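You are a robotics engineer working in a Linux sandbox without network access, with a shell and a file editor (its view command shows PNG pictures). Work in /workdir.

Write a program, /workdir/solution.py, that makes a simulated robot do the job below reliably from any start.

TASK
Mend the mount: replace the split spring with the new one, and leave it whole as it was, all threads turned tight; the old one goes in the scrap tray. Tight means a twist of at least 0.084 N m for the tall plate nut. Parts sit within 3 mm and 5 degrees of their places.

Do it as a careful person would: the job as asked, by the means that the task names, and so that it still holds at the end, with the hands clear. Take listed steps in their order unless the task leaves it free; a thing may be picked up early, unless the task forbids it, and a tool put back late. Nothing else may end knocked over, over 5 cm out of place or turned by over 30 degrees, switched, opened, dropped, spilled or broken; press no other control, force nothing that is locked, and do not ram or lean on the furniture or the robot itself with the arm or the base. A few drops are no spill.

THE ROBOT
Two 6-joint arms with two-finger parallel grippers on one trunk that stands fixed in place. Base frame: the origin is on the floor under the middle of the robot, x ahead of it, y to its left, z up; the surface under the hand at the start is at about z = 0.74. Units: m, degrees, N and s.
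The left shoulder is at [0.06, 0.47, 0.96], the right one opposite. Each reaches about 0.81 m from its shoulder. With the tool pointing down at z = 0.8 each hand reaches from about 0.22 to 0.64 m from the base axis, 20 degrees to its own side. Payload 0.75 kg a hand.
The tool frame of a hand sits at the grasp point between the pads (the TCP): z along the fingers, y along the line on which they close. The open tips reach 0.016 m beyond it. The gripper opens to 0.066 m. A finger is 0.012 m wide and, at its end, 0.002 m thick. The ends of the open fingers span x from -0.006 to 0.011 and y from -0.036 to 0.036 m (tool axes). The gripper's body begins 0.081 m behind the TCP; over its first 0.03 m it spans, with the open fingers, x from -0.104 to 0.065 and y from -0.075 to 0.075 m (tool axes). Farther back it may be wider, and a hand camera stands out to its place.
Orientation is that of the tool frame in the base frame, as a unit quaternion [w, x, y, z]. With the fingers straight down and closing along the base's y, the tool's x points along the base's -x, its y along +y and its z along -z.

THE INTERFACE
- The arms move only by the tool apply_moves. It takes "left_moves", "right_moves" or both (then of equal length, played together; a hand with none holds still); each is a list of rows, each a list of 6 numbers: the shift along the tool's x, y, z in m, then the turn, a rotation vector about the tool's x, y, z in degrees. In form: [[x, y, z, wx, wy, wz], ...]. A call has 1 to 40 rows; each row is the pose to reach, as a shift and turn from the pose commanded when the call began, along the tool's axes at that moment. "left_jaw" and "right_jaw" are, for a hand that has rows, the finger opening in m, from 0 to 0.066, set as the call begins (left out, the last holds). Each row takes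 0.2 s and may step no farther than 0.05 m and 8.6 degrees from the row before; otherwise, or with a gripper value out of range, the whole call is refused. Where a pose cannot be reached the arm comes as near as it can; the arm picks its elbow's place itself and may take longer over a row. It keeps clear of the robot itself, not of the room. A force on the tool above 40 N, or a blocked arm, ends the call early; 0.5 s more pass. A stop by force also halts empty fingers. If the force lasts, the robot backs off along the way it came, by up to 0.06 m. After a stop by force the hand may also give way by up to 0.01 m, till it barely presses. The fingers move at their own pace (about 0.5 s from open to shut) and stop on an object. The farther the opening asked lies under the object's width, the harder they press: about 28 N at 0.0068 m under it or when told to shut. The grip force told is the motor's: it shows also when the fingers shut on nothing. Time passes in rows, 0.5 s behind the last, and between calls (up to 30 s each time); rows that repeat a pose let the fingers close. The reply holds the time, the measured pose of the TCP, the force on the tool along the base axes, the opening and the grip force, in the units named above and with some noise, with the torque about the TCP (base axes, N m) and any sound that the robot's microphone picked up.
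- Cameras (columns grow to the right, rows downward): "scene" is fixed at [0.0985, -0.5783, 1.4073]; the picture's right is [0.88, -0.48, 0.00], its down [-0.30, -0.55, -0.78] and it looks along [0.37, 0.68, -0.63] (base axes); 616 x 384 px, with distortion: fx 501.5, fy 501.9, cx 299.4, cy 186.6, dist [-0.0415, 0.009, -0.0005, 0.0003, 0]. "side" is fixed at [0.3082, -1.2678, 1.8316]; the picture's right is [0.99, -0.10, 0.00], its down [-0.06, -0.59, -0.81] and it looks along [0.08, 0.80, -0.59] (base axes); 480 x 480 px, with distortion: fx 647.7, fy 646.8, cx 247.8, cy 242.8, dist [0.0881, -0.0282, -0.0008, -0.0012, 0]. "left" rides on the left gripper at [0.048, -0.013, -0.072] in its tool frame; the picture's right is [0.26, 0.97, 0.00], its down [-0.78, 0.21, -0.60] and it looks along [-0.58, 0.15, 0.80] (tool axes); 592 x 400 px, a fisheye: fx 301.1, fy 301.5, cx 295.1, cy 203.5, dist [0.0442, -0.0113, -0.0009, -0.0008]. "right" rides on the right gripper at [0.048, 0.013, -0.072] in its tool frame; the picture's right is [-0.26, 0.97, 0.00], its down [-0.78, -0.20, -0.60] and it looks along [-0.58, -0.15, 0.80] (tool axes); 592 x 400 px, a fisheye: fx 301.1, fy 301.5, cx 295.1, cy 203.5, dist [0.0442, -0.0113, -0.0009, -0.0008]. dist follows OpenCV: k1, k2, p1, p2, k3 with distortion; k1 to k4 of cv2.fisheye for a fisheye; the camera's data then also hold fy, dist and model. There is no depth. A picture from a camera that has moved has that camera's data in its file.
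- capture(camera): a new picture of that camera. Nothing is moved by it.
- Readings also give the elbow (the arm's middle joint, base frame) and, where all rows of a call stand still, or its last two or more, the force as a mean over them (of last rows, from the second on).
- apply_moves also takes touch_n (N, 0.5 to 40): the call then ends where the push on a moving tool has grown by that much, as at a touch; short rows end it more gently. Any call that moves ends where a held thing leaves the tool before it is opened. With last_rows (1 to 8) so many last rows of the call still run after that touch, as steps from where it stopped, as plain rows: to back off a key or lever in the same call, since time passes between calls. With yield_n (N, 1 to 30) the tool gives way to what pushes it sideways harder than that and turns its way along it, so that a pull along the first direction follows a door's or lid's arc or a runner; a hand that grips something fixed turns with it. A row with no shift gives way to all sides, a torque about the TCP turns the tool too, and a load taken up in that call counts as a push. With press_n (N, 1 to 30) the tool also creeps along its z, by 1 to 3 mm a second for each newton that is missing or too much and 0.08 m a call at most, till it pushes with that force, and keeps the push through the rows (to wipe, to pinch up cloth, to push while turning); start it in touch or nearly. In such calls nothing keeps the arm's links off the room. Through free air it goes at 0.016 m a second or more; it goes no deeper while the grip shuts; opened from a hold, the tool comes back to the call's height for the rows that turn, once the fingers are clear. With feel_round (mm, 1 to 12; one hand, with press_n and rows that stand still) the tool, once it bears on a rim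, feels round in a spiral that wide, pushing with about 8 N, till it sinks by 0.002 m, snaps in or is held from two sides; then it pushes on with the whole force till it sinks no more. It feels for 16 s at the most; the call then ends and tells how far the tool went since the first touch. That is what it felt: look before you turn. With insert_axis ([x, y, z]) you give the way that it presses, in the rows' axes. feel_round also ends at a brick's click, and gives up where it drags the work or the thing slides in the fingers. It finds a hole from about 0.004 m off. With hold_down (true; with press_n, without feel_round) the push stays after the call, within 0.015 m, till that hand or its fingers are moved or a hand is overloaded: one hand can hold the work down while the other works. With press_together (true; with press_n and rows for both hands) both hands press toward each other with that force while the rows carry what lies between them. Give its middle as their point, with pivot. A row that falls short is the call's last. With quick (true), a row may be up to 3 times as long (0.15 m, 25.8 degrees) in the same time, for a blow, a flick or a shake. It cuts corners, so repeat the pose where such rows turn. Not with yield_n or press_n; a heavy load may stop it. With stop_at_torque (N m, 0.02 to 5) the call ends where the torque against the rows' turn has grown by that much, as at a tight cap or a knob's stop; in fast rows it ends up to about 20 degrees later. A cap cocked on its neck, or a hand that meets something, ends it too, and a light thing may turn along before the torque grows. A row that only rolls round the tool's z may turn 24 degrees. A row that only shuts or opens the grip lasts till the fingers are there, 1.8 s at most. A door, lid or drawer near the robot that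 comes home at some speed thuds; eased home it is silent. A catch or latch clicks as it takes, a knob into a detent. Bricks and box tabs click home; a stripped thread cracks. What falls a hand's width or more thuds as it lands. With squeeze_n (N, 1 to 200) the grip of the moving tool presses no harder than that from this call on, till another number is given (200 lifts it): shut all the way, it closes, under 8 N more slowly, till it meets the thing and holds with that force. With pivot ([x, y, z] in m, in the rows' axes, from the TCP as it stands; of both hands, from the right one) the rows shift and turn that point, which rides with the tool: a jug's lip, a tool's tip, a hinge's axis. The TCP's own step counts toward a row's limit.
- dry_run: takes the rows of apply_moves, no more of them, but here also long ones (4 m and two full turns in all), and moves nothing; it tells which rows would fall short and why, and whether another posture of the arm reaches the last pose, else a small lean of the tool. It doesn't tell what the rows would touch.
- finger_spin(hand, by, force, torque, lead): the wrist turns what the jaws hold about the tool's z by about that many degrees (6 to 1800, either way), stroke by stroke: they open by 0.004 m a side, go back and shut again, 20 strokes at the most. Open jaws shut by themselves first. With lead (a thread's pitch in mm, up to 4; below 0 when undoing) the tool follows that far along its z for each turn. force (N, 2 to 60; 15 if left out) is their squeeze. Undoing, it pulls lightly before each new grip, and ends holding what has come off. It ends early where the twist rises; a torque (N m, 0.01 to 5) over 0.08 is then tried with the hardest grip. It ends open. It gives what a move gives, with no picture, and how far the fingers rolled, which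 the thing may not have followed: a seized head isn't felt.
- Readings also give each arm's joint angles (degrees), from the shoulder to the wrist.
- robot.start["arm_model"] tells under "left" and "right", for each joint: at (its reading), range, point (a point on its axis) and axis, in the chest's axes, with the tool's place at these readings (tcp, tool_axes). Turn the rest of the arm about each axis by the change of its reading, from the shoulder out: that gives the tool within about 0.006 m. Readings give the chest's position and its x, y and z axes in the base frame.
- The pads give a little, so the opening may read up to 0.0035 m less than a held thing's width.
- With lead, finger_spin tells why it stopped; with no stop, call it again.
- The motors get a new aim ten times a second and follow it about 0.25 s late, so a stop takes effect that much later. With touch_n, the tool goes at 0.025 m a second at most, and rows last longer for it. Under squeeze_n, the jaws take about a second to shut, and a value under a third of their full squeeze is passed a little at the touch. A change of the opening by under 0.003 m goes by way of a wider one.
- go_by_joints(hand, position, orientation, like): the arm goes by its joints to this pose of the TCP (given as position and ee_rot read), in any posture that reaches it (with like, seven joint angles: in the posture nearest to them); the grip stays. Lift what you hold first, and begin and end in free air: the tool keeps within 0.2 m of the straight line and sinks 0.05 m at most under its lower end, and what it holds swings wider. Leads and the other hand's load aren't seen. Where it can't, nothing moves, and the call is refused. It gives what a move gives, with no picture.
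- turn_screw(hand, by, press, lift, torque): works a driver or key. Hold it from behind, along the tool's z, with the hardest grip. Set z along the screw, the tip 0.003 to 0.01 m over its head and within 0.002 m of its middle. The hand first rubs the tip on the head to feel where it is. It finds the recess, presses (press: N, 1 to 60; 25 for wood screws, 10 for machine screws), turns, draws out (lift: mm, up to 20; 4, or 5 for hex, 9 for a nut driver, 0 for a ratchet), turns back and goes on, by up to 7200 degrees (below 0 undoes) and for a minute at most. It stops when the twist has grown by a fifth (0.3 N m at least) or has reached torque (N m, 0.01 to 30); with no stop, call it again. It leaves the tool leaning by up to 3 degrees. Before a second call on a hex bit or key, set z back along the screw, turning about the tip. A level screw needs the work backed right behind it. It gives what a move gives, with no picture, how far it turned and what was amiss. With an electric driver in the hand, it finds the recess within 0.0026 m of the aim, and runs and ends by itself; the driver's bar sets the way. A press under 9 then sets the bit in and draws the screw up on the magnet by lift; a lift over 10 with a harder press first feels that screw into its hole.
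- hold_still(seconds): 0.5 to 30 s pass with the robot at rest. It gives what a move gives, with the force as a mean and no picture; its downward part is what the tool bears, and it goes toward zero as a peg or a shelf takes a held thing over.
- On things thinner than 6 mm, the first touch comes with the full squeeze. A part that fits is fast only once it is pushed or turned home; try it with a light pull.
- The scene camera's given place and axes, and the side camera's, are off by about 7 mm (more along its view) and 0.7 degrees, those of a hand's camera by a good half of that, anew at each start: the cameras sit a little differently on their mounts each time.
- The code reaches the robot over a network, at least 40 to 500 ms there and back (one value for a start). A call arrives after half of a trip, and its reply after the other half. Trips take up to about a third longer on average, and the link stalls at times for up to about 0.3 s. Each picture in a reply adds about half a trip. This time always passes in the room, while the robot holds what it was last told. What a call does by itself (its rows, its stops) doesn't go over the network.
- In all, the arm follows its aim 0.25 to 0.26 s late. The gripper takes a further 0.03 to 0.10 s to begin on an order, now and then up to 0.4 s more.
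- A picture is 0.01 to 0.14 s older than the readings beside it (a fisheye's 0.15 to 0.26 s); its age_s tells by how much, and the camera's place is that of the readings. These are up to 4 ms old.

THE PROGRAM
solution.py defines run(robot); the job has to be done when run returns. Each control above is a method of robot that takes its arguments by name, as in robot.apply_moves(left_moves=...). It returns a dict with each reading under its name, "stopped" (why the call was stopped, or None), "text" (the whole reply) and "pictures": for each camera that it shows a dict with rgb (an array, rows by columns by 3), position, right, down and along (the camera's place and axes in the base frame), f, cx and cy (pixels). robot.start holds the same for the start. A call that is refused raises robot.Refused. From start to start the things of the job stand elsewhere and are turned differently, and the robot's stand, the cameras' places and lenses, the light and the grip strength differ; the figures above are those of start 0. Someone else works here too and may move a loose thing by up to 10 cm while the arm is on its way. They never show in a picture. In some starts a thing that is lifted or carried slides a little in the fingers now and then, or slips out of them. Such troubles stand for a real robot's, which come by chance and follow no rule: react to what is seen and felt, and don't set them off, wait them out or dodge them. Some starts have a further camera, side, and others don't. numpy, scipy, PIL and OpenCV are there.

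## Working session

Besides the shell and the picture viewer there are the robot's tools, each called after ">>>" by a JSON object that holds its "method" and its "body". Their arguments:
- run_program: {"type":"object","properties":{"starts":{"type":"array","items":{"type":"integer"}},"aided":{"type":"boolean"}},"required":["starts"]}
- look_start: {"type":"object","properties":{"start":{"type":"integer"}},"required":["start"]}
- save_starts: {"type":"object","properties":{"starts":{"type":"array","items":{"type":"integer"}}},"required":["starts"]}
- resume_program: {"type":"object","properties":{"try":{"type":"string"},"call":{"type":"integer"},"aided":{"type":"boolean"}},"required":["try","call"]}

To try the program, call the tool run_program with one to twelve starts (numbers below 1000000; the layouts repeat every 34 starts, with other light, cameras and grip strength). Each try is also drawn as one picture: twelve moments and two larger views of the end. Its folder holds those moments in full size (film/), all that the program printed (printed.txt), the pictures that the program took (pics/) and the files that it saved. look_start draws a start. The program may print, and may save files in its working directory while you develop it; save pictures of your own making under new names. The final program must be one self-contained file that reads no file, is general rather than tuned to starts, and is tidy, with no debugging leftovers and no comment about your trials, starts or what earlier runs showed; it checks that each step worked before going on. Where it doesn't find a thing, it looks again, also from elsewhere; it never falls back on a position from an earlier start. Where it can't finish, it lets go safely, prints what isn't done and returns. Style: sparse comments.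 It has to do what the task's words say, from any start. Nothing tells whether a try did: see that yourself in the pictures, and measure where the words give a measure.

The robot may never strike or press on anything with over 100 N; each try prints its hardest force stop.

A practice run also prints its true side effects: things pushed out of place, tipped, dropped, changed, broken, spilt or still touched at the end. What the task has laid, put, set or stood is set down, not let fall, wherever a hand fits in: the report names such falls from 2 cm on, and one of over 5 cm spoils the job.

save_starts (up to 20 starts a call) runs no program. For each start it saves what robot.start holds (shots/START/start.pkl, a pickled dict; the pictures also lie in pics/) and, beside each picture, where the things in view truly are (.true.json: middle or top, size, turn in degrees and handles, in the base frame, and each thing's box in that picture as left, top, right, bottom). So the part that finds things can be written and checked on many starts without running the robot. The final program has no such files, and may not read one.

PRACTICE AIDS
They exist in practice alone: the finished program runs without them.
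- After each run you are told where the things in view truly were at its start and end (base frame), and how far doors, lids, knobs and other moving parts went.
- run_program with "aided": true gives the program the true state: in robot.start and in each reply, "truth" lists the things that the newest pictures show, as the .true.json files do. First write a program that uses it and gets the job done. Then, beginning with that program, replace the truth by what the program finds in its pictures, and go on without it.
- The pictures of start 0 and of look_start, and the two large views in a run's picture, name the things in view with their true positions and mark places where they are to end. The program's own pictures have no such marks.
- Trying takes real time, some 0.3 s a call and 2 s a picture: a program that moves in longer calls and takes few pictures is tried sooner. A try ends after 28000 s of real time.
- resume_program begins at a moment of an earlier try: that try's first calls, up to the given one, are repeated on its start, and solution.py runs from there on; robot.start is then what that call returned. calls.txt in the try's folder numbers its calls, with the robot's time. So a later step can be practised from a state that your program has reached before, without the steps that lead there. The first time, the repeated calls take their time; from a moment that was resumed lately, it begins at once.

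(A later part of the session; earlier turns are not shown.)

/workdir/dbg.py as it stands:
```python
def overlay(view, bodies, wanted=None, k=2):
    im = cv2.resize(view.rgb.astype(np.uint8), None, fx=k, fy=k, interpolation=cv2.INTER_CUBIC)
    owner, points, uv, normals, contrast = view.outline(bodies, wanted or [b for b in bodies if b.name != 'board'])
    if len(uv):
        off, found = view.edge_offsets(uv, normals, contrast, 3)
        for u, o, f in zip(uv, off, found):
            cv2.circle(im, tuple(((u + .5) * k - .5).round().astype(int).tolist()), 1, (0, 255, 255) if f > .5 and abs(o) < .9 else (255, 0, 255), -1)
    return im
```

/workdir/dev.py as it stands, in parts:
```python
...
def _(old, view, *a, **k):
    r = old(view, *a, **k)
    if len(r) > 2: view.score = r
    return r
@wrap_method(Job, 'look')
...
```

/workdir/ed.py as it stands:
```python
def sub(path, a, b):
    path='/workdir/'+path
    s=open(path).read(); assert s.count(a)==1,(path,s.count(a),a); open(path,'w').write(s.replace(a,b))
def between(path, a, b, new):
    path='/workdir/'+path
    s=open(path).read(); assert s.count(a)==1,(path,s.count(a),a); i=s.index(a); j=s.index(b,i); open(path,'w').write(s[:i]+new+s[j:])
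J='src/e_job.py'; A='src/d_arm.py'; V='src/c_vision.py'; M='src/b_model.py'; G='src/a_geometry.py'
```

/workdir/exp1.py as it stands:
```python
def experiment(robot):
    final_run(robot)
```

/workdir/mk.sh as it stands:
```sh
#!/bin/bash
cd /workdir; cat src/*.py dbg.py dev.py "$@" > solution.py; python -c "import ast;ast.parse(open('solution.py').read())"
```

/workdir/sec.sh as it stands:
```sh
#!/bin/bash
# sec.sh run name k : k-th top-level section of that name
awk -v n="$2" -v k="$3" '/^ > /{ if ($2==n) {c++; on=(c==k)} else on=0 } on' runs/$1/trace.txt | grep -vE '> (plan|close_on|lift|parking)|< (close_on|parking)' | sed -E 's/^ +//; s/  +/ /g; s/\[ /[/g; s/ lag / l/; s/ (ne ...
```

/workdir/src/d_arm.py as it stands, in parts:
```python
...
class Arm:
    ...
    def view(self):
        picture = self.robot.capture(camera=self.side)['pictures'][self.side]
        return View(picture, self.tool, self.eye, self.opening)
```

View /workdir/tmp/a.jpg

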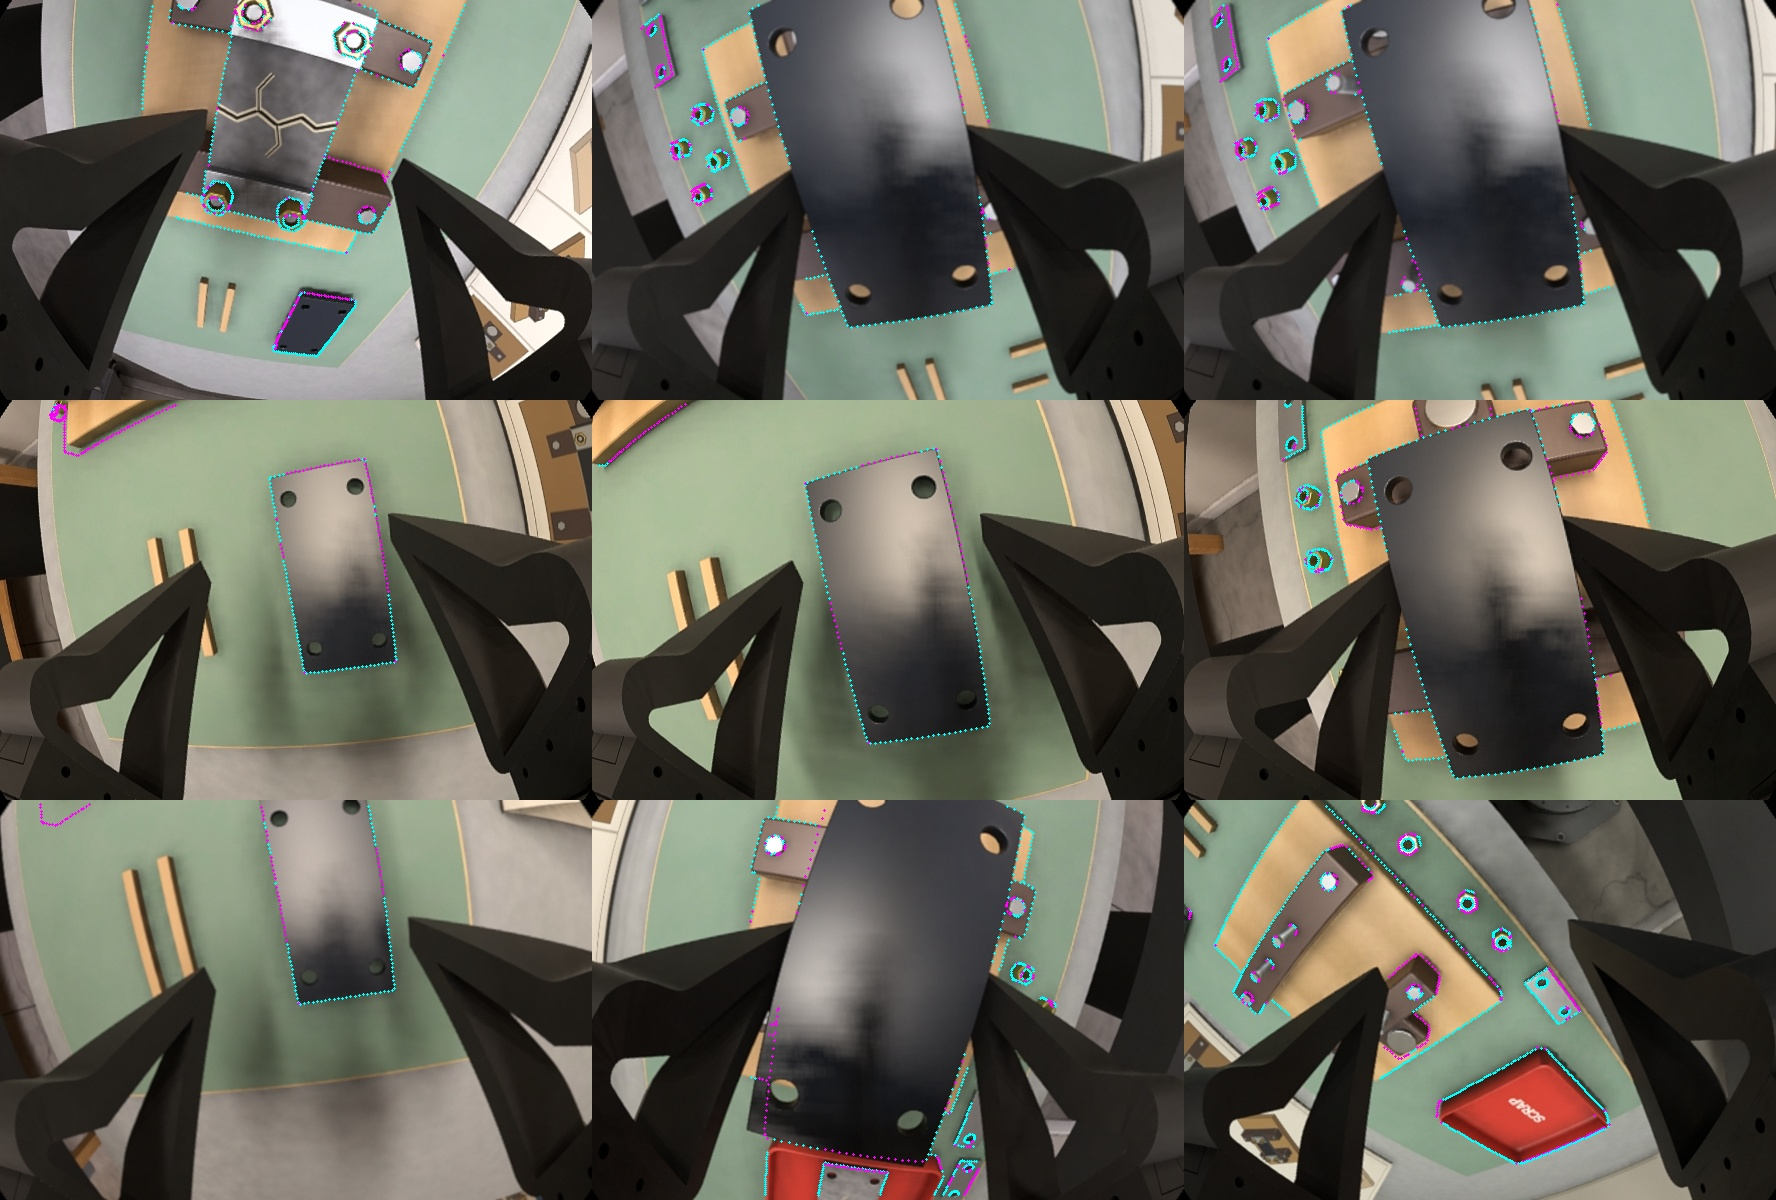

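```bash
cd /workdir && ./mk.sh exp1.py && mkdir -p old/src015 && cp src/*.py old/src015/ && df -h . | tail -1
```

```text
/dev/vda        252G  5.6G   76G   7% /
```

>>> {"method": "run_program", "body": {"starts": [2,5,13,20,25,31,8,10,26,27,32,43]}}

```text
start 2: the program ran to its end; ended at 667 s after 285 calls; force stops 0; side effects: none; picture: runs/015_start2/film.png
truly, at the start (base frame, m): spring middle [0.49, -0.17, 0.763], turned -90.0 degrees; thick clamp plate middle [0.395, 0.116, 0.806], turned -90.0 degrees; thick clamp plate middle [0.395, 0.024, 0.806], turned -90.0 degrees; tall plate nut middle [0.375, 0.116, 0.814], turned -90.0 degrees; tall plate nut middle [0.415, 0.116, 0.814], turned -90.0 degrees; tall plate nut middle [0.375, 0.024, 0.814], turned -90.0 degrees; tall plate nut middle [0.415, 0.024, 0.814], turned -90.0 degrees; split spring middle [0.395, 0.07, 0.8], turned -90.0 degrees; scrap top [0.37, 0.32, 0.755], turned -90.0 degrees; rocker spring mount middle [0.395, 0.07, 0.784], turned -90.0 degrees; spring job board middle [0.41, 0.07, 0.75], turned -90.0 degrees; scrap tray middle [0.37, 0.32, 0.765], turned -90.0 degrees
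truly, at the end (base frame, m): spring middle [0.49, -0.17, 0.763], turned -90.0 degrees; thick clamp plate middle [0.262, 0.27, 0.754], turned 0.0 degrees; thick clamp plate middle [0.279, 0.19, 0.754], turned 0.0 degrees; tall plate nut middle [0.258, 0.132, 0.756], turned -30.0 degrees; tall plate nut middle [0.285, 0.06, 0.756], turned -30.0 degrees; tall plate nut middle [0.283, 0.103, 0.756], turned -30.0 degrees; tall plate nut middle [0.256, 0.082, 0.756], turned -31.0 degrees; split spring middle [0.371, 0.32, 0.758], turned -90.0 degrees; scrap top [0.37, 0.32, 0.755], turned -90.0 degrees; rocker spring mount middle [0.394, 0.072, 0.784], turned -90.0 degrees; spring job board middle [0.41, 0.07, 0.75], turned -90.0 degrees; scrap tray middle [0.37, 0.32, 0.765], turned -90.0 degrees; spring leaflet middle [0.734, 0.13, 0.873], turned -98.0 degrees
n.py", line 1438, in <lambda>
    setattr(cls, name, lambda self, *a, **k: f(old, self, *a, **k))
                                             ~^^^^^^^^^^^^^^^^^^^^
  File "solution.py", line 1461, in _
    tr('#%d LOOK' % job.robot.n, 'corr', gap(T, view.tool), ' '.join('%s%d/%d' % (b.name[:2], *s) for b, s in view.score.items() if s[1] > 14 and (b in (job.mount, *a, *pre))) + ('' if job.mount in seen else ' NOMOUNT'),
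                                                                                                              ^^^^^^^^^^
AttributeError: 'View' object has no attribute 'score'

start 5: the program ran to its end; ended at 703 s after 327 calls; force stops 0; side effects: sp split is still touched; picture: runs/015_start5/film.png
truly, at the start (base frame, m): spring middle [0.54, -0.22, 0.763], turned -90.0 degrees; thick clamp plate middle [0.445, 0.066, 0.806], turned -90.0 degrees; thick clamp plate middle [0.445, -0.026, 0.806], turned -90.0 degrees; tall plate nut middle [0.425, 0.066, 0.814], turned -90.0 degrees; tall plate nut middle [0.465, 0.066, 0.814], turned -90.0 degrees; tall plate nut middle [0.425, -0.026, 0.814], turned -90.0 degrees; tall plate nut middle [0.465, -0.026, 0.814], turned -90.0 degrees; split spring middle [0.445, 0.02, 0.8], turned -90.0 degrees; scrap top [0.42, 0.27, 0.755], turned -90.0 degrees; rocker spring mount middle [0.445, 0.02, 0.784], turned -90.0 degrees; scrap tray middle [0.42, 0.27, 0.765], turned -90.0 degrees; spring job board middle [0.46, 0.02, 0.75], turned -90.0 degrees
truly, at the end (base frame, m): spring middle [0.54, -0.22, 0.763], turned -90.0 degrees; thick clamp plate middle [0.312, 0.152, 0.754], turned -1.0 degrees; thick clamp plate middle [0.307, -0.159, 0.754], turned -1.0 degrees; tall plate nut middle [0.309, 0.032, 0.756], turned -32.0 degrees; tall plate nut middle [0.308, 0.074, 0.756], turned -91.0 degrees; tall plate nut middle [0.313, -0.027, 0.756], turned -151.0 degrees; tall plate nut middle [0.309, -0.067, 0.756], turned -151.0 degrees; split spring middle [0.435, 0.28, 0.865], turned -92.0 degrees; scrap top [0.42, 0.27, 0.755], turned -90.0 degrees; scrap tray middle [0.42, 0.27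, 0.765], turned -90.0 degrees; spring job board middle [0.46, 0.02, 0.75], turned -90.0 degrees; rocker spring mount middle [0.418, -0.001, 0.784], turned -90.0 degrees; spring leaflet middle [0.778, 0.061, 0.873], turned -98.0 degrees
n.py", line 1438, in <lambda>
    setattr(cls, name, lambda self, *a, **k: f(old, self, *a, **k))
                                             ~^^^^^^^^^^^^^^^^^^^^
  File "solution.py", line 1461, in _
    tr('#%d LOOK' % job.robot.n, 'corr', gap(T, view.tool), ' '.join('%s%d/%d' % (b.name[:2], *s) for b, s in view.score.items() if s[1] > 14 and (b in (job.mount, *a, *pre))) + ('' if job.mount in seen else ' NOMOUNT'),
                                                                                                              ^^^^^^^^^^
AttributeError: 'View' object has no attribute 'score'

start 13: the program ran to its end; ended at 651 s after 302 calls; force stops 0; side effects: none; picture: runs/015_start13/film.png
truly, at the start (base frame, m): spring middle [0.54, -0.17, 0.763], turned -90.0 degrees; thick clamp plate middle [0.445, 0.116, 0.806], turned -90.0 degrees; thick clamp plate middle [0.445, 0.024, 0.806], turned -90.0 degrees; tall plate nut middle [0.425, 0.116, 0.814], turned -90.0 degrees; tall plate nut middle [0.465, 0.116, 0.814], turned -90.0 degrees; tall plate nut middle [0.425, 0.024, 0.814], turned -90.0 degrees; tall plate nut middle [0.465, 0.024, 0.814], turned -90.0 degrees; split spring middle [0.445, 0.07, 0.8], turned -90.0 degrees; scrap top [0.42, 0.32, 0.755], turned -90.0 degrees; scrap tray middle [0.42, 0.32, 0.765], turned -90.0 degrees; rocker spring mount middle [0.445, 0.07, 0.784], turned -90.0 degrees; spring job board middle [0.46, 0.07, 0.75], turned -90.0 degrees
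truly, at the end (base frame, m): spring middle [0.54, -0.17, 0.763], turned -90.0 degrees; thick clamp plate middle [0.31, 0.319, 0.754], turned 0.0 degrees; thick clamp plate middle [0.304, 0.242, 0.754], turned 0.0 degrees; tall plate nut middle [0.312, 0.171, 0.756], turned -90.0 degrees; tall plate nut middle [0.314, 0.052, 0.756], turned -90.0 degrees; tall plate nut middle [0.313, 0.128, 0.756], turned -30.0 degrees; tall plate nut middle [0.315, 0.09, 0.756], turned -90.0 degrees; split spring middle [0.418, 0.319, 0.758], turned -90.0 degrees; scrap top [0.42, 0.32, 0.755], turned -90.0 degrees; spring job board middle [0.46, 0.07, 0.75], turned -90.0 degrees; scrap tray middle [0.42, 0.32, 0.765], turned -90.0 degrees; rocker spring mount middle [0.421, 0.098, 0.784], turned -90.0 degrees; spring leaflet middle [0.781, 0.177, 0.873], turned -89.0 degrees
n.py", line 1438, in <lambda>
    setattr(cls, name, lambda self, *a, **k: f(old, self, *a, **k))
                                             ~^^^^^^^^^^^^^^^^^^^^
  File "solution.py", line 1461, in _
    tr('#%d LOOK' % job.robot.n, 'corr', gap(T, view.tool), ' '.join('%s%d/%d' % (b.name[:2], *s) for b, s in view.score.items() if s[1] > 14 and (b in (job.mount, *a, *pre))) + ('' if job.mount in seen else ' NOMOUNT'),
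                                                                                                              ^^^^^^^^^^
AttributeError: 'View' object has no attribute 'score'

start 20: the program ran to its end; ended at 673 s after 312 calls; force stops 0; side effects: none; picture: runs/015_start20/film.png
truly, at the start (base frame, m): spring middle [0.49, -0.17, 0.763], turned -90.0 degrees; thick clamp plate middle [0.395, 0.116, 0.806], turned -90.0 degrees; thick clamp plate middle [0.395, 0.024, 0.806], turned -90.0 degrees; tall plate nut middle [0.375, 0.116, 0.814], turned -90.0 degrees; tall plate nut middle [0.415, 0.116, 0.814], turned -90.0 degrees; tall plate nut middle [0.375, 0.024, 0.814], turned -90.0 degrees; tall plate nut middle [0.415, 0.024, 0.814], turned -90.0 degrees; split spring middle [0.395, 0.07, 0.8], turned -90.0 degrees; scrap top [0.37, 0.32, 0.755], turned -90.0 degrees; rocker spring mount middle [0.395, 0.07, 0.784], turned -90.0 degrees; scrap tray middle [0.37, 0.32, 0.765], turned -90.0 degrees; spring job board middle [0.41, 0.07, 0.75], turned -90.0 degrees; spring leaflet middle [0.727, 0.079, 0.873], turned -93.0 degrees
truly, at the end (base frame, m): spring middle [0.49, -0.17, 0.763], turned -90.0 degrees; thick clamp plate middle [0.261, 0.275, 0.754], turned 0.0 degrees; thick clamp plate middle [0.279, 0.195, 0.754], turned 0.0 degrees; tall plate nut middle [0.271, 0.136, 0.756], turned -31.0 degrees; tall plate nut middle [0.285, 0.067, 0.756], turned -30.0 degrees; tall plate nut middle [0.287, 0.102, 0.756], turned -31.0 degrees; tall plate nut middle [0.255, 0.086, 0.756], turned -30.0 degrees; split spring middle [0.367, 0.318, 0.758], turned -91.0 degrees; scrap top [0.37, 0.32, 0.755], turned -90.0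 degrees; scrap tray middle [0.37, 0.32, 0.765], turned -90.0 degrees; spring job board middle [0.41, 0.07, 0.75], turned -90.0 degrees; rocker spring mount middle [0.394, 0.075, 0.784], turned -90.0 degrees; spring leaflet middle [0.727, 0.079, 0.873], turned -93.0 degrees
the plate slipped out of the fingers
n.py", line 1438, in <lambda>
    setattr(cls, name, lambda self, *a, **k: f(old, self, *a, **k))
                                             ~^^^^^^^^^^^^^^^^^^^^
  File "solution.py", line 1461, in _
    tr('#%d LOOK' % job.robot.n, 'corr', gap(T, view.tool), ' '.join('%s%d/%d' % (b.name[:2], *s) for b, s in view.score.items() if s[1] > 14 and (b in (job.mount, *a, *pre))) + ('' if job.mount in seen else ' NOMOUNT'),
                                                                                                              ^^^^^^^^^^
AttributeError: 'View' object has no attribute 'score'

start 25: the program ran to its end; ended at 599 s after 306 calls; force stops 0; side effects: none; picture: runs/015_start25/film.png
truly, at the start (base frame, m): spring middle [0.54, -0.12, 0.763], turned -90.0 degrees; thick clamp plate middle [0.445, 0.166, 0.806], turned -90.0 degrees; thick clamp plate middle [0.445, 0.074, 0.806], turned -90.0 degrees; tall plate nut middle [0.425, 0.166, 0.814], turned -90.0 degrees; tall plate nut middle [0.465, 0.166, 0.814], turned -90.0 degrees; tall plate nut middle [0.425, 0.074, 0.814], turned -90.0 degrees; tall plate nut middle [0.465, 0.074, 0.814], turned -90.0 degrees; split spring middle [0.445, 0.12, 0.8], turned -90.0 degrees; scrap top [0.42, 0.37, 0.755], turned -90.0 degrees; rocker spring mount middle [0.445, 0.12, 0.784], turned -90.0 degrees; spring job board middle [0.46, 0.12, 0.75], turned -90.0 degrees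; scrap tray middle [0.42, 0.37, 0.765], turned -90.0 degrees
truly, at the end (base frame, m): spring middle [0.54, -0.12, 0.763], turned -90.0 degrees; thick clamp plate middle [0.31, 0.326, 0.754], turned 1.0 degrees; thick clamp plate middle [0.328, 0.242, 0.754], turned 0.0 degrees; tall plate nut middle [0.305, 0.174, 0.756], turned -30.0 degrees; tall plate nut middle [0.335, 0.112, 0.756], turned -89.0 degrees; tall plate nut middle [0.334, 0.152, 0.756], turned -90.0 degrees; tall plate nut middle [0.305, 0.133, 0.756], turned -30.0 degrees; split spring middle [0.42, 0.369, 0.758], turned -90.0 degrees; scrap top [0.42, 0.37, 0.755], turned -90.0 degrees; spring job board middle [0.46, 0.12, 0.75], turned -90.0 degrees; rocker spring mount middle [0.443, 0.122, 0.784], turned -90.0 degrees; scrap tray middle [0.42, 0.37, 0.765], turned -90.0 degrees; spring leaflet middle [0.791, 0.141, 0.873], turned -89.0 degrees
n.py", line 1438, in <lambda>
    setattr(cls, name, lambda self, *a, **k: f(old, self, *a, **k))
                                             ~^^^^^^^^^^^^^^^^^^^^
  File "solution.py", line 1461, in _
    tr('#%d LOOK' % job.robot.n, 'corr', gap(T, view.tool), ' '.join('%s%d/%d' % (b.name[:2], *s) for b, s in view.score.items() if s[1] > 14 and (b in (job.mount, *a, *pre))) + ('' if job.mount in seen else ' NOMOUNT'),
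                                                                                                              ^^^^^^^^^^
AttributeError: 'View' object has no attribute 'score'

start 31: the program ran to its end; ended at 623 s after 318 calls; force stops 0; side effects: none; picture: runs/015_start31/film.png
truly, at the start (base frame, m): spring middle [0.54, -0.17, 0.763], turned -90.0 degrees; thick clamp plate middle [0.445, 0.116, 0.806], turned -90.0 degrees; thick clamp plate middle [0.445, 0.024, 0.806], turned -90.0 degrees; tall plate nut middle [0.425, 0.116, 0.814], turned -90.0 degrees; tall plate nut middle [0.465, 0.116, 0.814], turned -90.0 degrees; tall plate nut middle [0.425, 0.024, 0.814], turned -90.0 degrees; tall plate nut middle [0.465, 0.024, 0.814], turned -90.0 degrees; split spring middle [0.445, 0.07, 0.8], turned -90.0 degrees; scrap top [0.42, 0.32, 0.755], turned -90.0 degrees; scrap tray middle [0.42, 0.32, 0.765], turned -90.0 degrees; rocker spring mount middle [0.445, 0.07, 0.784], turned -90.0 degrees; spring job board middle [0.46, 0.07, 0.75], turned -90.0 degrees
truly, at the end (base frame, m): spring middle [0.54, -0.17, 0.763], turned -90.0 degrees; thick clamp plate middle [0.308, 0.322, 0.754], turned 1.0 degrees; thick clamp plate middle [0.302, 0.233, 0.754], turned 1.0 degrees; tall plate nut middle [0.315, 0.162, 0.756], turned -29.0 degrees; tall plate nut middle [0.315, 0.038, 0.756], turned -89.0 degrees; tall plate nut middle [0.314, 0.119, 0.756], turned -29.0 degrees; tall plate nut middle [0.317, 0.077, 0.756], turned -29.0 degrees; split spring middle [0.421, 0.321, 0.758], turned -90.0 degrees; scrap top [0.42, 0.32, 0.755], turned -90.0 degrees; spring job board middle [0.46, 0.07, 0.75], turned -90.0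 degrees; rocker spring mount middle [0.424, 0.092, 0.784], turned -89.0 degrees; spring leaflet middle [0.788, 0.007, 0.873], turned -84.0 degrees; scrap tray middle [0.42, 0.32, 0.765], turned -90.0 degrees
n.py", line 1438, in <lambda>
    setattr(cls, name, lambda self, *a, **k: f(old, self, *a, **k))
                                             ~^^^^^^^^^^^^^^^^^^^^
  File "solution.py", line 1461, in _
    tr('#%d LOOK' % job.robot.n, 'corr', gap(T, view.tool), ' '.join('%s%d/%d' % (b.name[:2], *s) for b, s in view.score.items() if s[1] > 14 and (b in (job.mount, *a, *pre))) + ('' if job.mount in seen else ' NOMOUNT'),
                                                                                                              ^^^^^^^^^^
AttributeError: 'View' object has no attribute 'score'

start 8: the program ran to its end; ended at 20 s after 4 calls; force stops 0; side effects: none; picture: runs/015_start8/film.png
truly, at the start (base frame, m): spring middle [0.54, -0.22, 0.763], turned -90.0 degrees; thick clamp plate middle [0.445, 0.066, 0.806], turned -90.0 degrees; thick clamp plate middle [0.445, -0.026, 0.806], turned -90.0 degrees; tall plate nut middle [0.425, 0.066, 0.814], turned -90.0 degrees; tall plate nut middle [0.465, 0.066, 0.814], turned -90.0 degrees; tall plate nut middle [0.425, -0.026, 0.814], turned -90.0 degrees; tall plate nut middle [0.465, -0.026, 0.814], turned -90.0 degrees; split spring middle [0.445, 0.02, 0.8], turned -90.0 degrees; scrap top [0.42, 0.27, 0.755], turned -90.0 degrees; rocker spring mount middle [0.445, 0.02, 0.784], turned -90.0 degrees; spring job board middle [0.46, 0.02, 0.75], turned -90.0 degrees; scrap tray middle [0.42, 0.27, 0.765], turned -90.0 degrees
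truly, at the end (base frame, m): spring middle [0.54, -0.22, 0.763], turned -90.0 degrees; thick clamp plate middle [0.445, 0.066, 0.806], turned -90.0 degrees; thick clamp plate middle [0.445, -0.026, 0.806], turned -90.0 degrees; tall plate nut middle [0.425, 0.066, 0.814], turned -90.0 degrees; tall plate nut middle [0.465, 0.066, 0.814], turned -90.0 degrees; tall plate nut middle [0.425, -0.026, 0.814], turned -90.0 degrees; tall plate nut middle [0.465, -0.026, 0.814], turned -90.0 degrees; split spring middle [0.445, 0.02, 0.8], turned -90.0 degrees; scrap top [0.42, 0.27, 0.755], turned -90.0 degrees; scrap tray middle [0.42, 0.27, 0.765], turned -90.0 degrees; rocker spring mount middle [0.445, 0.02, 0.784], turned -90.0 degrees; spring job board middle [0.46, 0.02, 0.75], turned -90.0 degrees
Stopped: the right hand cannot reach that far. Not done: bringing it within reach; taking off a nut; taking off a nut; taking off a nut; taking off a nut; taking off a plate; taking off a plate; scrapping the split spring; fitting the new spring; fitting a plate; fitting a plate; screwing on a nut; screwing on a nut; screwing on a nut; screwing on a nut; sliding the mount back.
done 4 20.2

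start 10: the program ran to its end; ended at 548 s after 254 calls; force stops 0; side effects: sp clamp1 is still touched; picture: runs/015_start10/film.png
truly, at the start (base frame, m): spring middle [0.54, -0.22, 0.763], turned -90.0 degrees; thick clamp plate middle [0.445, 0.066, 0.806], turned -90.0 degrees; thick clamp plate middle [0.445, -0.026, 0.806], turned -90.0 degrees; tall plate nut middle [0.425, 0.066, 0.814], turned -90.0 degrees; tall plate nut middle [0.465, 0.066, 0.814], turned -90.0 degrees; tall plate nut middle [0.425, -0.026, 0.814], turned -90.0 degrees; tall plate nut middle [0.465, -0.026, 0.814], turned -90.0 degrees; split spring middle [0.445, 0.02, 0.8], turned -90.0 degrees; scrap top [0.42, 0.27, 0.755], turned -90.0 degrees; scrap tray middle [0.42, 0.27, 0.765], turned -90.0 degrees; rocker spring mount middle [0.445, 0.02, 0.784], turned -90.0 degrees; spring job board middle [0.46, 0.02, 0.75], turned -90.0 degrees
truly, at the end (base frame, m): spring middle [0.54, -0.22, 0.763], turned -90.0 degrees; thick clamp plate middle [0.414, 0.037, 0.806], turned -92.0 degrees; thick clamp plate middle [0.302, -0.159, 0.863], turned 0.0 degrees; tall plate nut middle [0.305, 0.041, 0.756], turned -31.0 degrees; tall plate nut middle [0.306, 0.078, 0.756], turned -31.0 degrees; tall plate nut middle [0.3, -0.041, 0.756], turned -150.0 degrees; tall plate nut middle [0.301, -0.002, 0.756], turned -151.0 degrees; split spring middle [0.413, -0.009, 0.8], turned -91.0 degrees; scrap top [0.42, 0.27, 0.755], turned -90.0 degrees; rocker spring mount middle [0.413, -0.009, 0.784], turned -91.0 degrees; spring job board middle [0.46, 0.02, 0.75], turned -90.0 degrees; scrap tray middle [0.42, 0.27, 0.765], turned -90.0 degrees
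n.py", line 1438, in <lambda>
    setattr(cls, name, lambda self, *a, **k: f(old, self, *a, **k))
                                             ~^^^^^^^^^^^^^^^^^^^^
  File "solution.py", line 1461, in _
    tr('#%d LOOK' % job.robot.n, 'corr', gap(T, view.tool), ' '.join('%s%d/%d' % (b.name[:2], *s) for b, s in view.score.items() if s[1] > 14 and (b in (job.mount, *a, *pre))) + ('' if job.mount in seen else ' NOMOUNT'),
                                                                                                              ^^^^^^^^^^
AttributeError: 'View' object has no attribute 'score'

start 26: the program ran to its end; ended at 642 s after 303 calls; force stops 0; side effects: none; picture: runs/015_start26/film.png
truly, at the start (base frame, m): spring middle [0.49, -0.17, 0.763], turned -90.0 degrees; thick clamp plate middle [0.395, 0.116, 0.806], turned -90.0 degrees; thick clamp plate middle [0.395, 0.024, 0.806], turned -90.0 degrees; tall plate nut middle [0.375, 0.116, 0.814], turned -90.0 degrees; tall plate nut middle [0.415, 0.116, 0.814], turned -90.0 degrees; tall plate nut middle [0.375, 0.024, 0.814], turned -90.0 degrees; tall plate nut middle [0.415, 0.024, 0.814], turned -90.0 degrees; split spring middle [0.395, 0.07, 0.8], turned -90.0 degrees; scrap top [0.37, 0.32, 0.755], turned -90.0 degrees; rocker spring mount middle [0.395, 0.07, 0.784], turned -90.0 degrees; spring job board middle [0.41, 0.07, 0.75], turned -90.0 degrees; scrap tray middle [0.37, 0.32, 0.765], turned -90.0 degrees
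truly, at the end (base frame, m): spring middle [0.49, -0.17, 0.763], turned -90.0 degrees; thick clamp plate middle [0.26, 0.273, 0.754], turned -1.0 degrees; thick clamp plate middle [0.282, 0.19, 0.754], turned -1.0 degrees; tall plate nut middle [0.256, 0.123, 0.756], turned -31.0 degrees; tall plate nut middle [0.287, 0.063, 0.756], turned -31.0 degrees; tall plate nut middle [0.285, 0.102, 0.756], turned -31.0 degrees; tall plate nut middle [0.253, 0.082, 0.756], turned -31.0 degrees; split spring middle [0.371, 0.319, 0.758], turned -90.0 degrees; scrap top [0.37, 0.32, 0.755], turned -90.0 degrees; scrap tray middle [0.37, 0.32, 0.765], turned -90.0 degrees; rocker spring mount middle [0.394, 0.072, 0.784], turned -90.0 degrees; spring job board middle [0.41, 0.07, 0.75], turned -90.0 degrees; spring leaflet middle [0.739, 0.054, 0.873], turned -89.0 degrees
n.py", line 1438, in <lambda>
    setattr(cls, name, lambda self, *a, **k: f(old, self, *a, **k))
                                             ~^^^^^^^^^^^^^^^^^^^^
  File "solution.py", line 1461, in _
    tr('#%d LOOK' % job.robot.n, 'corr', gap(T, view.tool), ' '.join('%s%d/%d' % (b.name[:2], *s) for b, s in view.score.items() if s[1] > 14 and (b in (job.mount, *a, *pre))) + ('' if job.mount in seen else ' NOMOUNT'),
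                                                                                                              ^^^^^^^^^^
AttributeError: 'View' object has no attribute 'score'

start 27: the program ran to its end; ended at 619 s after 286 calls; force stops 0; side effects: none; picture: runs/015_start27/film.png
truly, at the start (base frame, m): spring middle [0.49, -0.17, 0.763], turned -90.0 degrees; thick clamp plate middle [0.395, 0.116, 0.806], turned -90.0 degrees; thick clamp plate middle [0.395, 0.024, 0.806], turned -90.0 degrees; tall plate nut middle [0.375, 0.116, 0.814], turned -90.0 degrees; tall plate nut middle [0.415, 0.116, 0.814], turned -90.0 degrees; tall plate nut middle [0.375, 0.024, 0.814], turned -90.0 degrees; tall plate nut middle [0.415, 0.024, 0.814], turned -90.0 degrees; split spring middle [0.395, 0.07, 0.8], turned -90.0 degrees; scrap top [0.37, 0.32, 0.755], turned -90.0 degrees; scrap tray middle [0.37, 0.32, 0.765], turned -90.0 degrees; rocker spring mount middle [0.395, 0.07, 0.784], turned -90.0 degrees; spring job board middle [0.41, 0.07, 0.75], turned -90.0 degrees; spring leaflet middle [0.712, 0.089, 0.873], turned -93.0 degrees
truly, at the end (base frame, m): spring middle [0.49, -0.17, 0.763], turned -90.0 degrees; thick clamp plate middle [0.258, 0.303, 0.754], turned 1.0 degrees; thick clamp plate middle [0.257, 0.214, 0.754], turned 0.0 degrees; tall plate nut middle [0.255, 0.122, 0.756], turned -30.0 degrees; tall plate nut middle [0.284, 0.144, 0.756], turned -29.0 degrees; tall plate nut middle [0.284, 0.102, 0.756], turned -30.0 degrees; tall plate nut middle [0.256, 0.081, 0.756], turned -30.0 degrees; split spring middle [0.369, 0.325, 0.758], turned -90.0 degrees; scrap top [0.37, 0.32, 0.755], turned -90.0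 degrees; scrap tray middle [0.37, 0.32, 0.765], turned -90.0 degrees; rocker spring mount middle [0.394, 0.072, 0.784], turned -90.0 degrees; spring job board middle [0.41, 0.07, 0.75], turned -90.0 degrees; spring leaflet middle [0.712, 0.089, 0.873], turned -93.0 degrees
n.py", line 1438, in <lambda>
    setattr(cls, name, lambda self, *a, **k: f(old, self, *a, **k))
                                             ~^^^^^^^^^^^^^^^^^^^^
  File "solution.py", line 1461, in _
    tr('#%d LOOK' % job.robot.n, 'corr', gap(T, view.tool), ' '.join('%s%d/%d' % (b.name[:2], *s) for b, s in view.score.items() if s[1] > 14 and (b in (job.mount, *a, *pre))) + ('' if job.mount in seen else ' NOMOUNT'),
                                                                                                              ^^^^^^^^^^
AttributeError: 'View' object has no attribute 'score'

start 32: the program ran to its end; ended at 240 s after 111 calls; force stops 0; side effects: sp nut3 is still touched; picture: runs/015_start32/film.png
truly, at the start (base frame, m): spring middle [0.49, -0.22, 0.763], turned -90.0 degrees; thick clamp plate middle [0.395, 0.066, 0.806], turned -90.0 degrees; thick clamp plate middle [0.395, -0.026, 0.806], turned -90.0 degrees; tall plate nut middle [0.375, 0.066, 0.814], turned -90.0 degrees; tall plate nut middle [0.415, 0.066, 0.814], turned -90.0 degrees; tall plate nut middle [0.375, -0.026, 0.814], turned -90.0 degrees; tall plate nut middle [0.415, -0.026, 0.814], turned -90.0 degrees; split spring middle [0.395, 0.02, 0.8], turned -90.0 degrees; scrap top [0.37, 0.27, 0.755], turned -90.0 degrees; scrap tray middle [0.37, 0.27, 0.765], turned -90.0 degrees; rocker spring mount middle [0.395, 0.02, 0.784], turned -90.0 degrees; spring job board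 middle [0.41, 0.02, 0.75], turned -90.0 degrees; spring leaflet middle [0.735, 0.077, 0.873], turned -96.0 degrees
truly, at the end (base frame, m): spring middle [0.49, -0.22, 0.763], turned -90.0 degrees; thick clamp plate middle [0.395, 0.066, 0.806], turned -90.0 degrees; thick clamp plate middle [0.395, -0.026, 0.806], turned -90.0 degrees; tall plate nut middle [0.375, 0.066, 0.814], turned -90.0 degrees; tall plate nut middle [0.415, 0.066, 0.814], turned -90.0 degrees; tall plate nut middle [0.285, -0.01, 0.756], turned -150.0 degrees; tall plate nut middle [0.255, -0.027, 0.856], turned -152.0 degrees; split spring middle [0.395, 0.02, 0.8], turned -90.0 degrees; scrap top [0.37, 0.27, 0.755], turned -90.0 degrees; rocker spring mount middle [0.395, 0.02, 0.784], turned -90.0 degrees; spring job board middle [0.41, 0.02, 0.75], turned -90.0 degrees; scrap tray middle [0.37, 0.27, 0.765], turned -90.0 degrees
n.py", line 1438, in <lambda>
    setattr(cls, name, lambda self, *a, **k: f(old, self, *a, **k))
                                             ~^^^^^^^^^^^^^^^^^^^^
  File "solution.py", line 1461, in _
    tr('#%d LOOK' % job.robot.n, 'corr', gap(T, view.tool), ' '.join('%s%d/%d' % (b.name[:2], *s) for b, s in view.score.items() if s[1] > 14 and (b in (job.mount, *a, *pre))) + ('' if job.mount in seen else ' NOMOUNT'),
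                                                                                                              ^^^^^^^^^^
AttributeError: 'View' object has no attribute 'score'

start 43: the program ran to its end; ended at 626 s after 329 calls; force stops 0; side effects: sp split is still touched; picture: runs/015_start43/film.png
truly, at the start (base frame, m): spring middle [0.54, -0.22, 0.763], turned -90.0 degrees; thick clamp plate middle [0.445, 0.066, 0.806], turned -90.0 degrees; thick clamp plate middle [0.445, -0.026, 0.806], turned -90.0 degrees; tall plate nut middle [0.425, 0.066, 0.814], turned -90.0 degrees; tall plate nut middle [0.465, 0.066, 0.814], turned -90.0 degrees; tall plate nut middle [0.425, -0.026, 0.814], turned -90.0 degrees; tall plate nut middle [0.465, -0.026, 0.814], turned -90.0 degrees; split spring middle [0.445, 0.02, 0.8], turned -90.0 degrees; scrap top [0.42, 0.27, 0.755], turned -90.0 degrees; rocker spring mount middle [0.445, 0.02, 0.784], turned -90.0 degrees; scrap tray middle [0.42, 0.27, 0.765], turned -90.0 degrees; spring job board middle [0.46, 0.02, 0.75], turned -90.0 degrees
truly, at the end (base frame, m): spring middle [0.54, -0.22, 0.763], turned -90.0 degrees; thick clamp plate middle [0.305, 0.142, 0.754], turned -1.0 degrees; thick clamp plate middle [0.303, -0.136, 0.754], turned -1.0 degrees; tall plate nut middle [0.311, 0.03, 0.756], turned -32.0 degrees; tall plate nut middle [0.309, 0.074, 0.756], turned -92.0 degrees; tall plate nut middle [0.31, -0.03, 0.756], turned -151.0 degrees; tall plate nut middle [0.308, -0.069, 0.756], turned -151.0 degrees; split spring middle [0.421, 0.266, 0.867], turned -90.0 degrees; scrap top [0.42, 0.27, 0.755], turned -90.0 degrees; scrap tray middle [0.42, 0.27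, 0.765], turned -90.0 degrees; spring job board middle [0.46, 0.02, 0.75], turned -90.0 degrees; rocker spring mount middle [0.42, -0.004, 0.784], turned -90.0 degrees
n.py", line 1438, in <lambda>
    setattr(cls, name, lambda self, *a, **k: f(old, self, *a, **k))
                                             ~^^^^^^^^^^^^^^^^^^^^
  File "solution.py", line 1461, in _
    tr('#%d LOOK' % job.robot.n, 'corr', gap(T, view.tool), ' '.join('%s%d/%d' % (b.name[:2], *s) for b, s in view.score.items() if s[1] > 14 and (b in (job.mount, *a, *pre))) + ('' if job.mount in seen else ' NOMOUNT'),
                                                                                                              ^^^^^^^^^^
AttributeError: 'View' object has no attribute 'score'
```

```bash
cd /workdir && python - <<'EOF'
from ed import *
sub('dev.py', "    if len(r) > 2: view.score = r\n", "    if any(b.name == 'mount' for b in r): view.score = r\n")
EOF
cat runs/015_start8/trace.txt | cut -c1-200; grep -n "left the tool" runs/015_start20/trace.txt | cut -c1-100; ./sec.sh 015_start20 put_aside 5 150; ./sec.sh 015_start20 search 1 150;  ./sec.sh 015_start20 put_aside 6 150
```

```text
 > get_bearings () t=0
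  > find_mount (left, <<run_path>.View object at 0x7) t=0
  < find_mount [-185.  101.  321.]
  > find_mount (right, <<run_path>.View object at 0x7) t=9
  < find_mount [401. 128. 209.]
 > draw_near () t=15
  > slide_mount (split spring[ 0.  0. 46.], [-36.   9.   0.]) t=15
   > pick (split spring[ 0.  0. 46.], [-36.   9.  46.], [<<run_path>.Arm object at 0x7) t=15
    > plan (split spring[ 0.  0. 46.], [-36.   9.  46.], [<<run_path>.Arm object at 0x7) t=15
    < plan (right, [ 6.  0. 14.])
    > reach_for (right, split spring[ 0.  0. 46.], [ 6.  0. 14.]) t=15
     #3 move l t[-328.8  143.8  254.4] y-179.4 q6 -45 lag 0.4 o66.3/0 Fz3 T0.05
 > withdraw () t=18
  #4 move r t[454.8 -15.4 211.1] y-2.4 q6 45 lag 0.2 o66.1/0 Fz2 T0.00
> put_aside (plate[0. -45. 52.]) t=485
> pick (plate[0. -45. 52.], [-115. 120. 0.], [<<run_path>.Arm object at 0x7) t=485
< plan (left, [-3. 0. 17.])
> reach_for (left, plate[0. -45. 52.], [-3. 0. 17.]) t=485
#217 move l t[-108. -7.7 101.9] y179.0 q6 -66 l-0.2 o23.2/0 Fz-5 T-0.02
#218 move l t[-3.2 -45. 100.1] y-0.7 q6 123 l0.1 o65.9/0 Fz-1 T-0.03
#219 LOOK corr [0.2 -1.8 0.2 0. 0.9 0.2] mo173/202 pl43/43 
#220 move l t[-3.2 -47. 77.6] y-0.6 q6 123 l-0.4 o34.1/0 Fz3 T0.01
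#221 LOOK corr [0.2 -0.4 0.7 0. -0.1 0.2] mo136/170 pl35/39 
#222 move l t[-1.5 -46.7 66. ] y-0.1 q6 122 l-0.4 o34.1/0 Fz4 T0.02
#223 move l t[-2.8 -45.9 52.7] y0.1 q6 122 l-0.1 o34.1/0 Fz4 T-0.02
#224 move l t[-2.8 -46. 52.2] y0.0 q6 122 l0.1 o34.2/1 Fz8 T0.05
#225 move l t[-2.3 -47.2 52. ] y0.0 q6 122 l0.2 o35.0/2 Fz9 T0.04
#226 relax l t[-2.3 -47.2 51.8] y0.0 q6 122 l0.1 o35.0/3 Fz7 T0.02
< reach_for True
#227 jaws l t[-1.6 -47.3 52.4] y0.0 q6 122 l0.0 o23.1/20 Fz6 T-0.04
< pick left
#228 move l H[-1.4 -45.5 52.4] y0.0 q6 122 l0.0 o23.1/20 Fz-6 T-0.02
#229 move l H[0.1 -46.5 61.2] y0.0 q6 123 l-0.1 o23.1/20 Fz-7 T-0.01
#230 move l H[0.5 -47.8 72.4] y0.0 q6 122 l-0.4 o23.1/20 Fz-6 T-0.01
#231 move l H[-0.2 -47.6 80.5] y0.0 q6 122 l-0.1 o23.1/20 Fz-7 T0.01
#232 move l H[0. -47.8 102. ] y0.0 q6 122 l-0.1 o23.1/20 Fz-6 T-0.02
> set_down (left, [-115. 120. 0.]) t=514
#233 move l H[-112.5 117.1 108.2] y90.1 q6 33 l-0.3 o23.1/20 Fz-3 T-0.03
#234 LOOK corr [3.7 0. 3.1 0.5 0.9 -0.8] mo165/248 grip [1.3 -0.5 -0.3] G[3.1 16.3] H[-109.2 118.5 111.8]
#235 move l H[-115.3 121.4 12.4] y90.0 q6 31 l-0.6 o23.1/20 Fz2 T0.05
#236 LOOK corr [-3.6 2. -2.3 -0.7 -0.7 0.5] mo109/128 grip [-0.3 0.3 0. ] G[2.8 16.7] H[-118.7 122.9 9.8]
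#237 move l H[-116.8 122.2 1.2] y89.8 q6 32 l-0.3 o23.1/21 Fz3 T-0.05
#238 move l H[-115.8 121. -0.1] y89.8 q6 32 l-0.7 o23.1/20 Fz11 T-0.11
#239 relax l H[-115.6 120.9 -0. ] y89.7 q6 32 l-0.1 o23.1/20 Fz-4 T0.02
#240 jaws l t[-114.7 118.6 0.8] y89.9 q6 32 l-0.2 o34.2/0 Fz-3 T-0.02
#241 move l t[-114. 117. 33.5] y89.9 q6 32 l-0.2 o34.2/0 Fz-6 T-0.08
#242 LOOK corr [0.7 -1. -0.1 0.3 0.2 -0. ] mo162/204 pl110/112 
> search (plate[-0. 46. 0.]) t=558
#259 move l t[-30.7 82.6 147.7] y133.0 q6 -4 l-0.6 o65.9/0 Fz-2 T0.04
#260 LOOK corr [0.6 -0.7 -0.4 -0.2 -0.2 0.1] mo336/450 
> identify (<<run_path>.View object at 0x7, plate[-0. 46. 0.], 140) t=563
< identify True
> put_aside (plate[0. 46. 52.]) t=531
> pick (plate[0. 46. 52.], [-135. 200. 0.], [<<run_path>.Arm object at 0x7) t=531
< plan (left, [-3. 0. 17.])
> reach_for (left, plate[0. 46. 52.], [-3. 0. 17.]) t=531
#243 move l t[-113. 116.2 101.4] y90.1 q6 32 l-0.2 o34.2/0 Fz-6 T-0.03
#244 move l t[-5.4 46.3 97.6] y-0.1 q6 128 l0.3 o66.0/0 Fz-0 T0.03
#245 LOOK corr [-1.4 -1.5 -0.3 -0. -0.2 0.3] mo197/273 pl46/46 
#246 move l t[1.3 44.3 79.2] y0.7 q6 129 l-0.0 o33.8/0 Fz4 T0.01
#247 LOOK corr [-0.1 0.3 -0.1 -0. -0.1 -0.1] mo185/279 pl38/39 
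#248 move l t[-3.1 46.5 65.1] y1.0 q6 128 l-0.4 o33.8/0 Fz3 T-0.08
#249 move l t[-2.8 46.5 53.1] y0.9 q6 128 l-0.0 o33.8/0 Fz3 T0.06
#250 move l t[-2.6 46.1 51.7] y0.7 q6 128 l-0.3 o33.5/0 Fz7 T-0.03
#251 move l t[-2.5 46. 51.6] y0.9 q6 128 l-0.5 o33.3/0 Fz13 T-0.04
#252 relax l t[-2.5 45.9 51.9] y0.9 q6 128 l-0.3 o33.2/0 Fz7 T-0.05
< reach_for True
#253 jaws l t[-2.4 45.4 52.1] y0.9 q6 128 l-0.2 o23.0/20 Fz5 T0.01
< pick left
#254 move l H[-0.2 46.4 55.3] y0.8 q6 128 l-0.4 o23.0/20 Fz-7 T-0.01
#255 move l H[-0.2 46.4 63.9] y0.9 q6 128 l-0.5 o23.0/20 Fz-8 T0.05
#256 move l H[1.1 45.3 74.5] y1.1 q6 128 l-0.2 o23.0/20 Fz-7 T-0.01
#257 move l H[-0.3 46.1 84.1] y0.9 q6 128 l-0.1 o23.0/20 Fz-7 T-0.02
```

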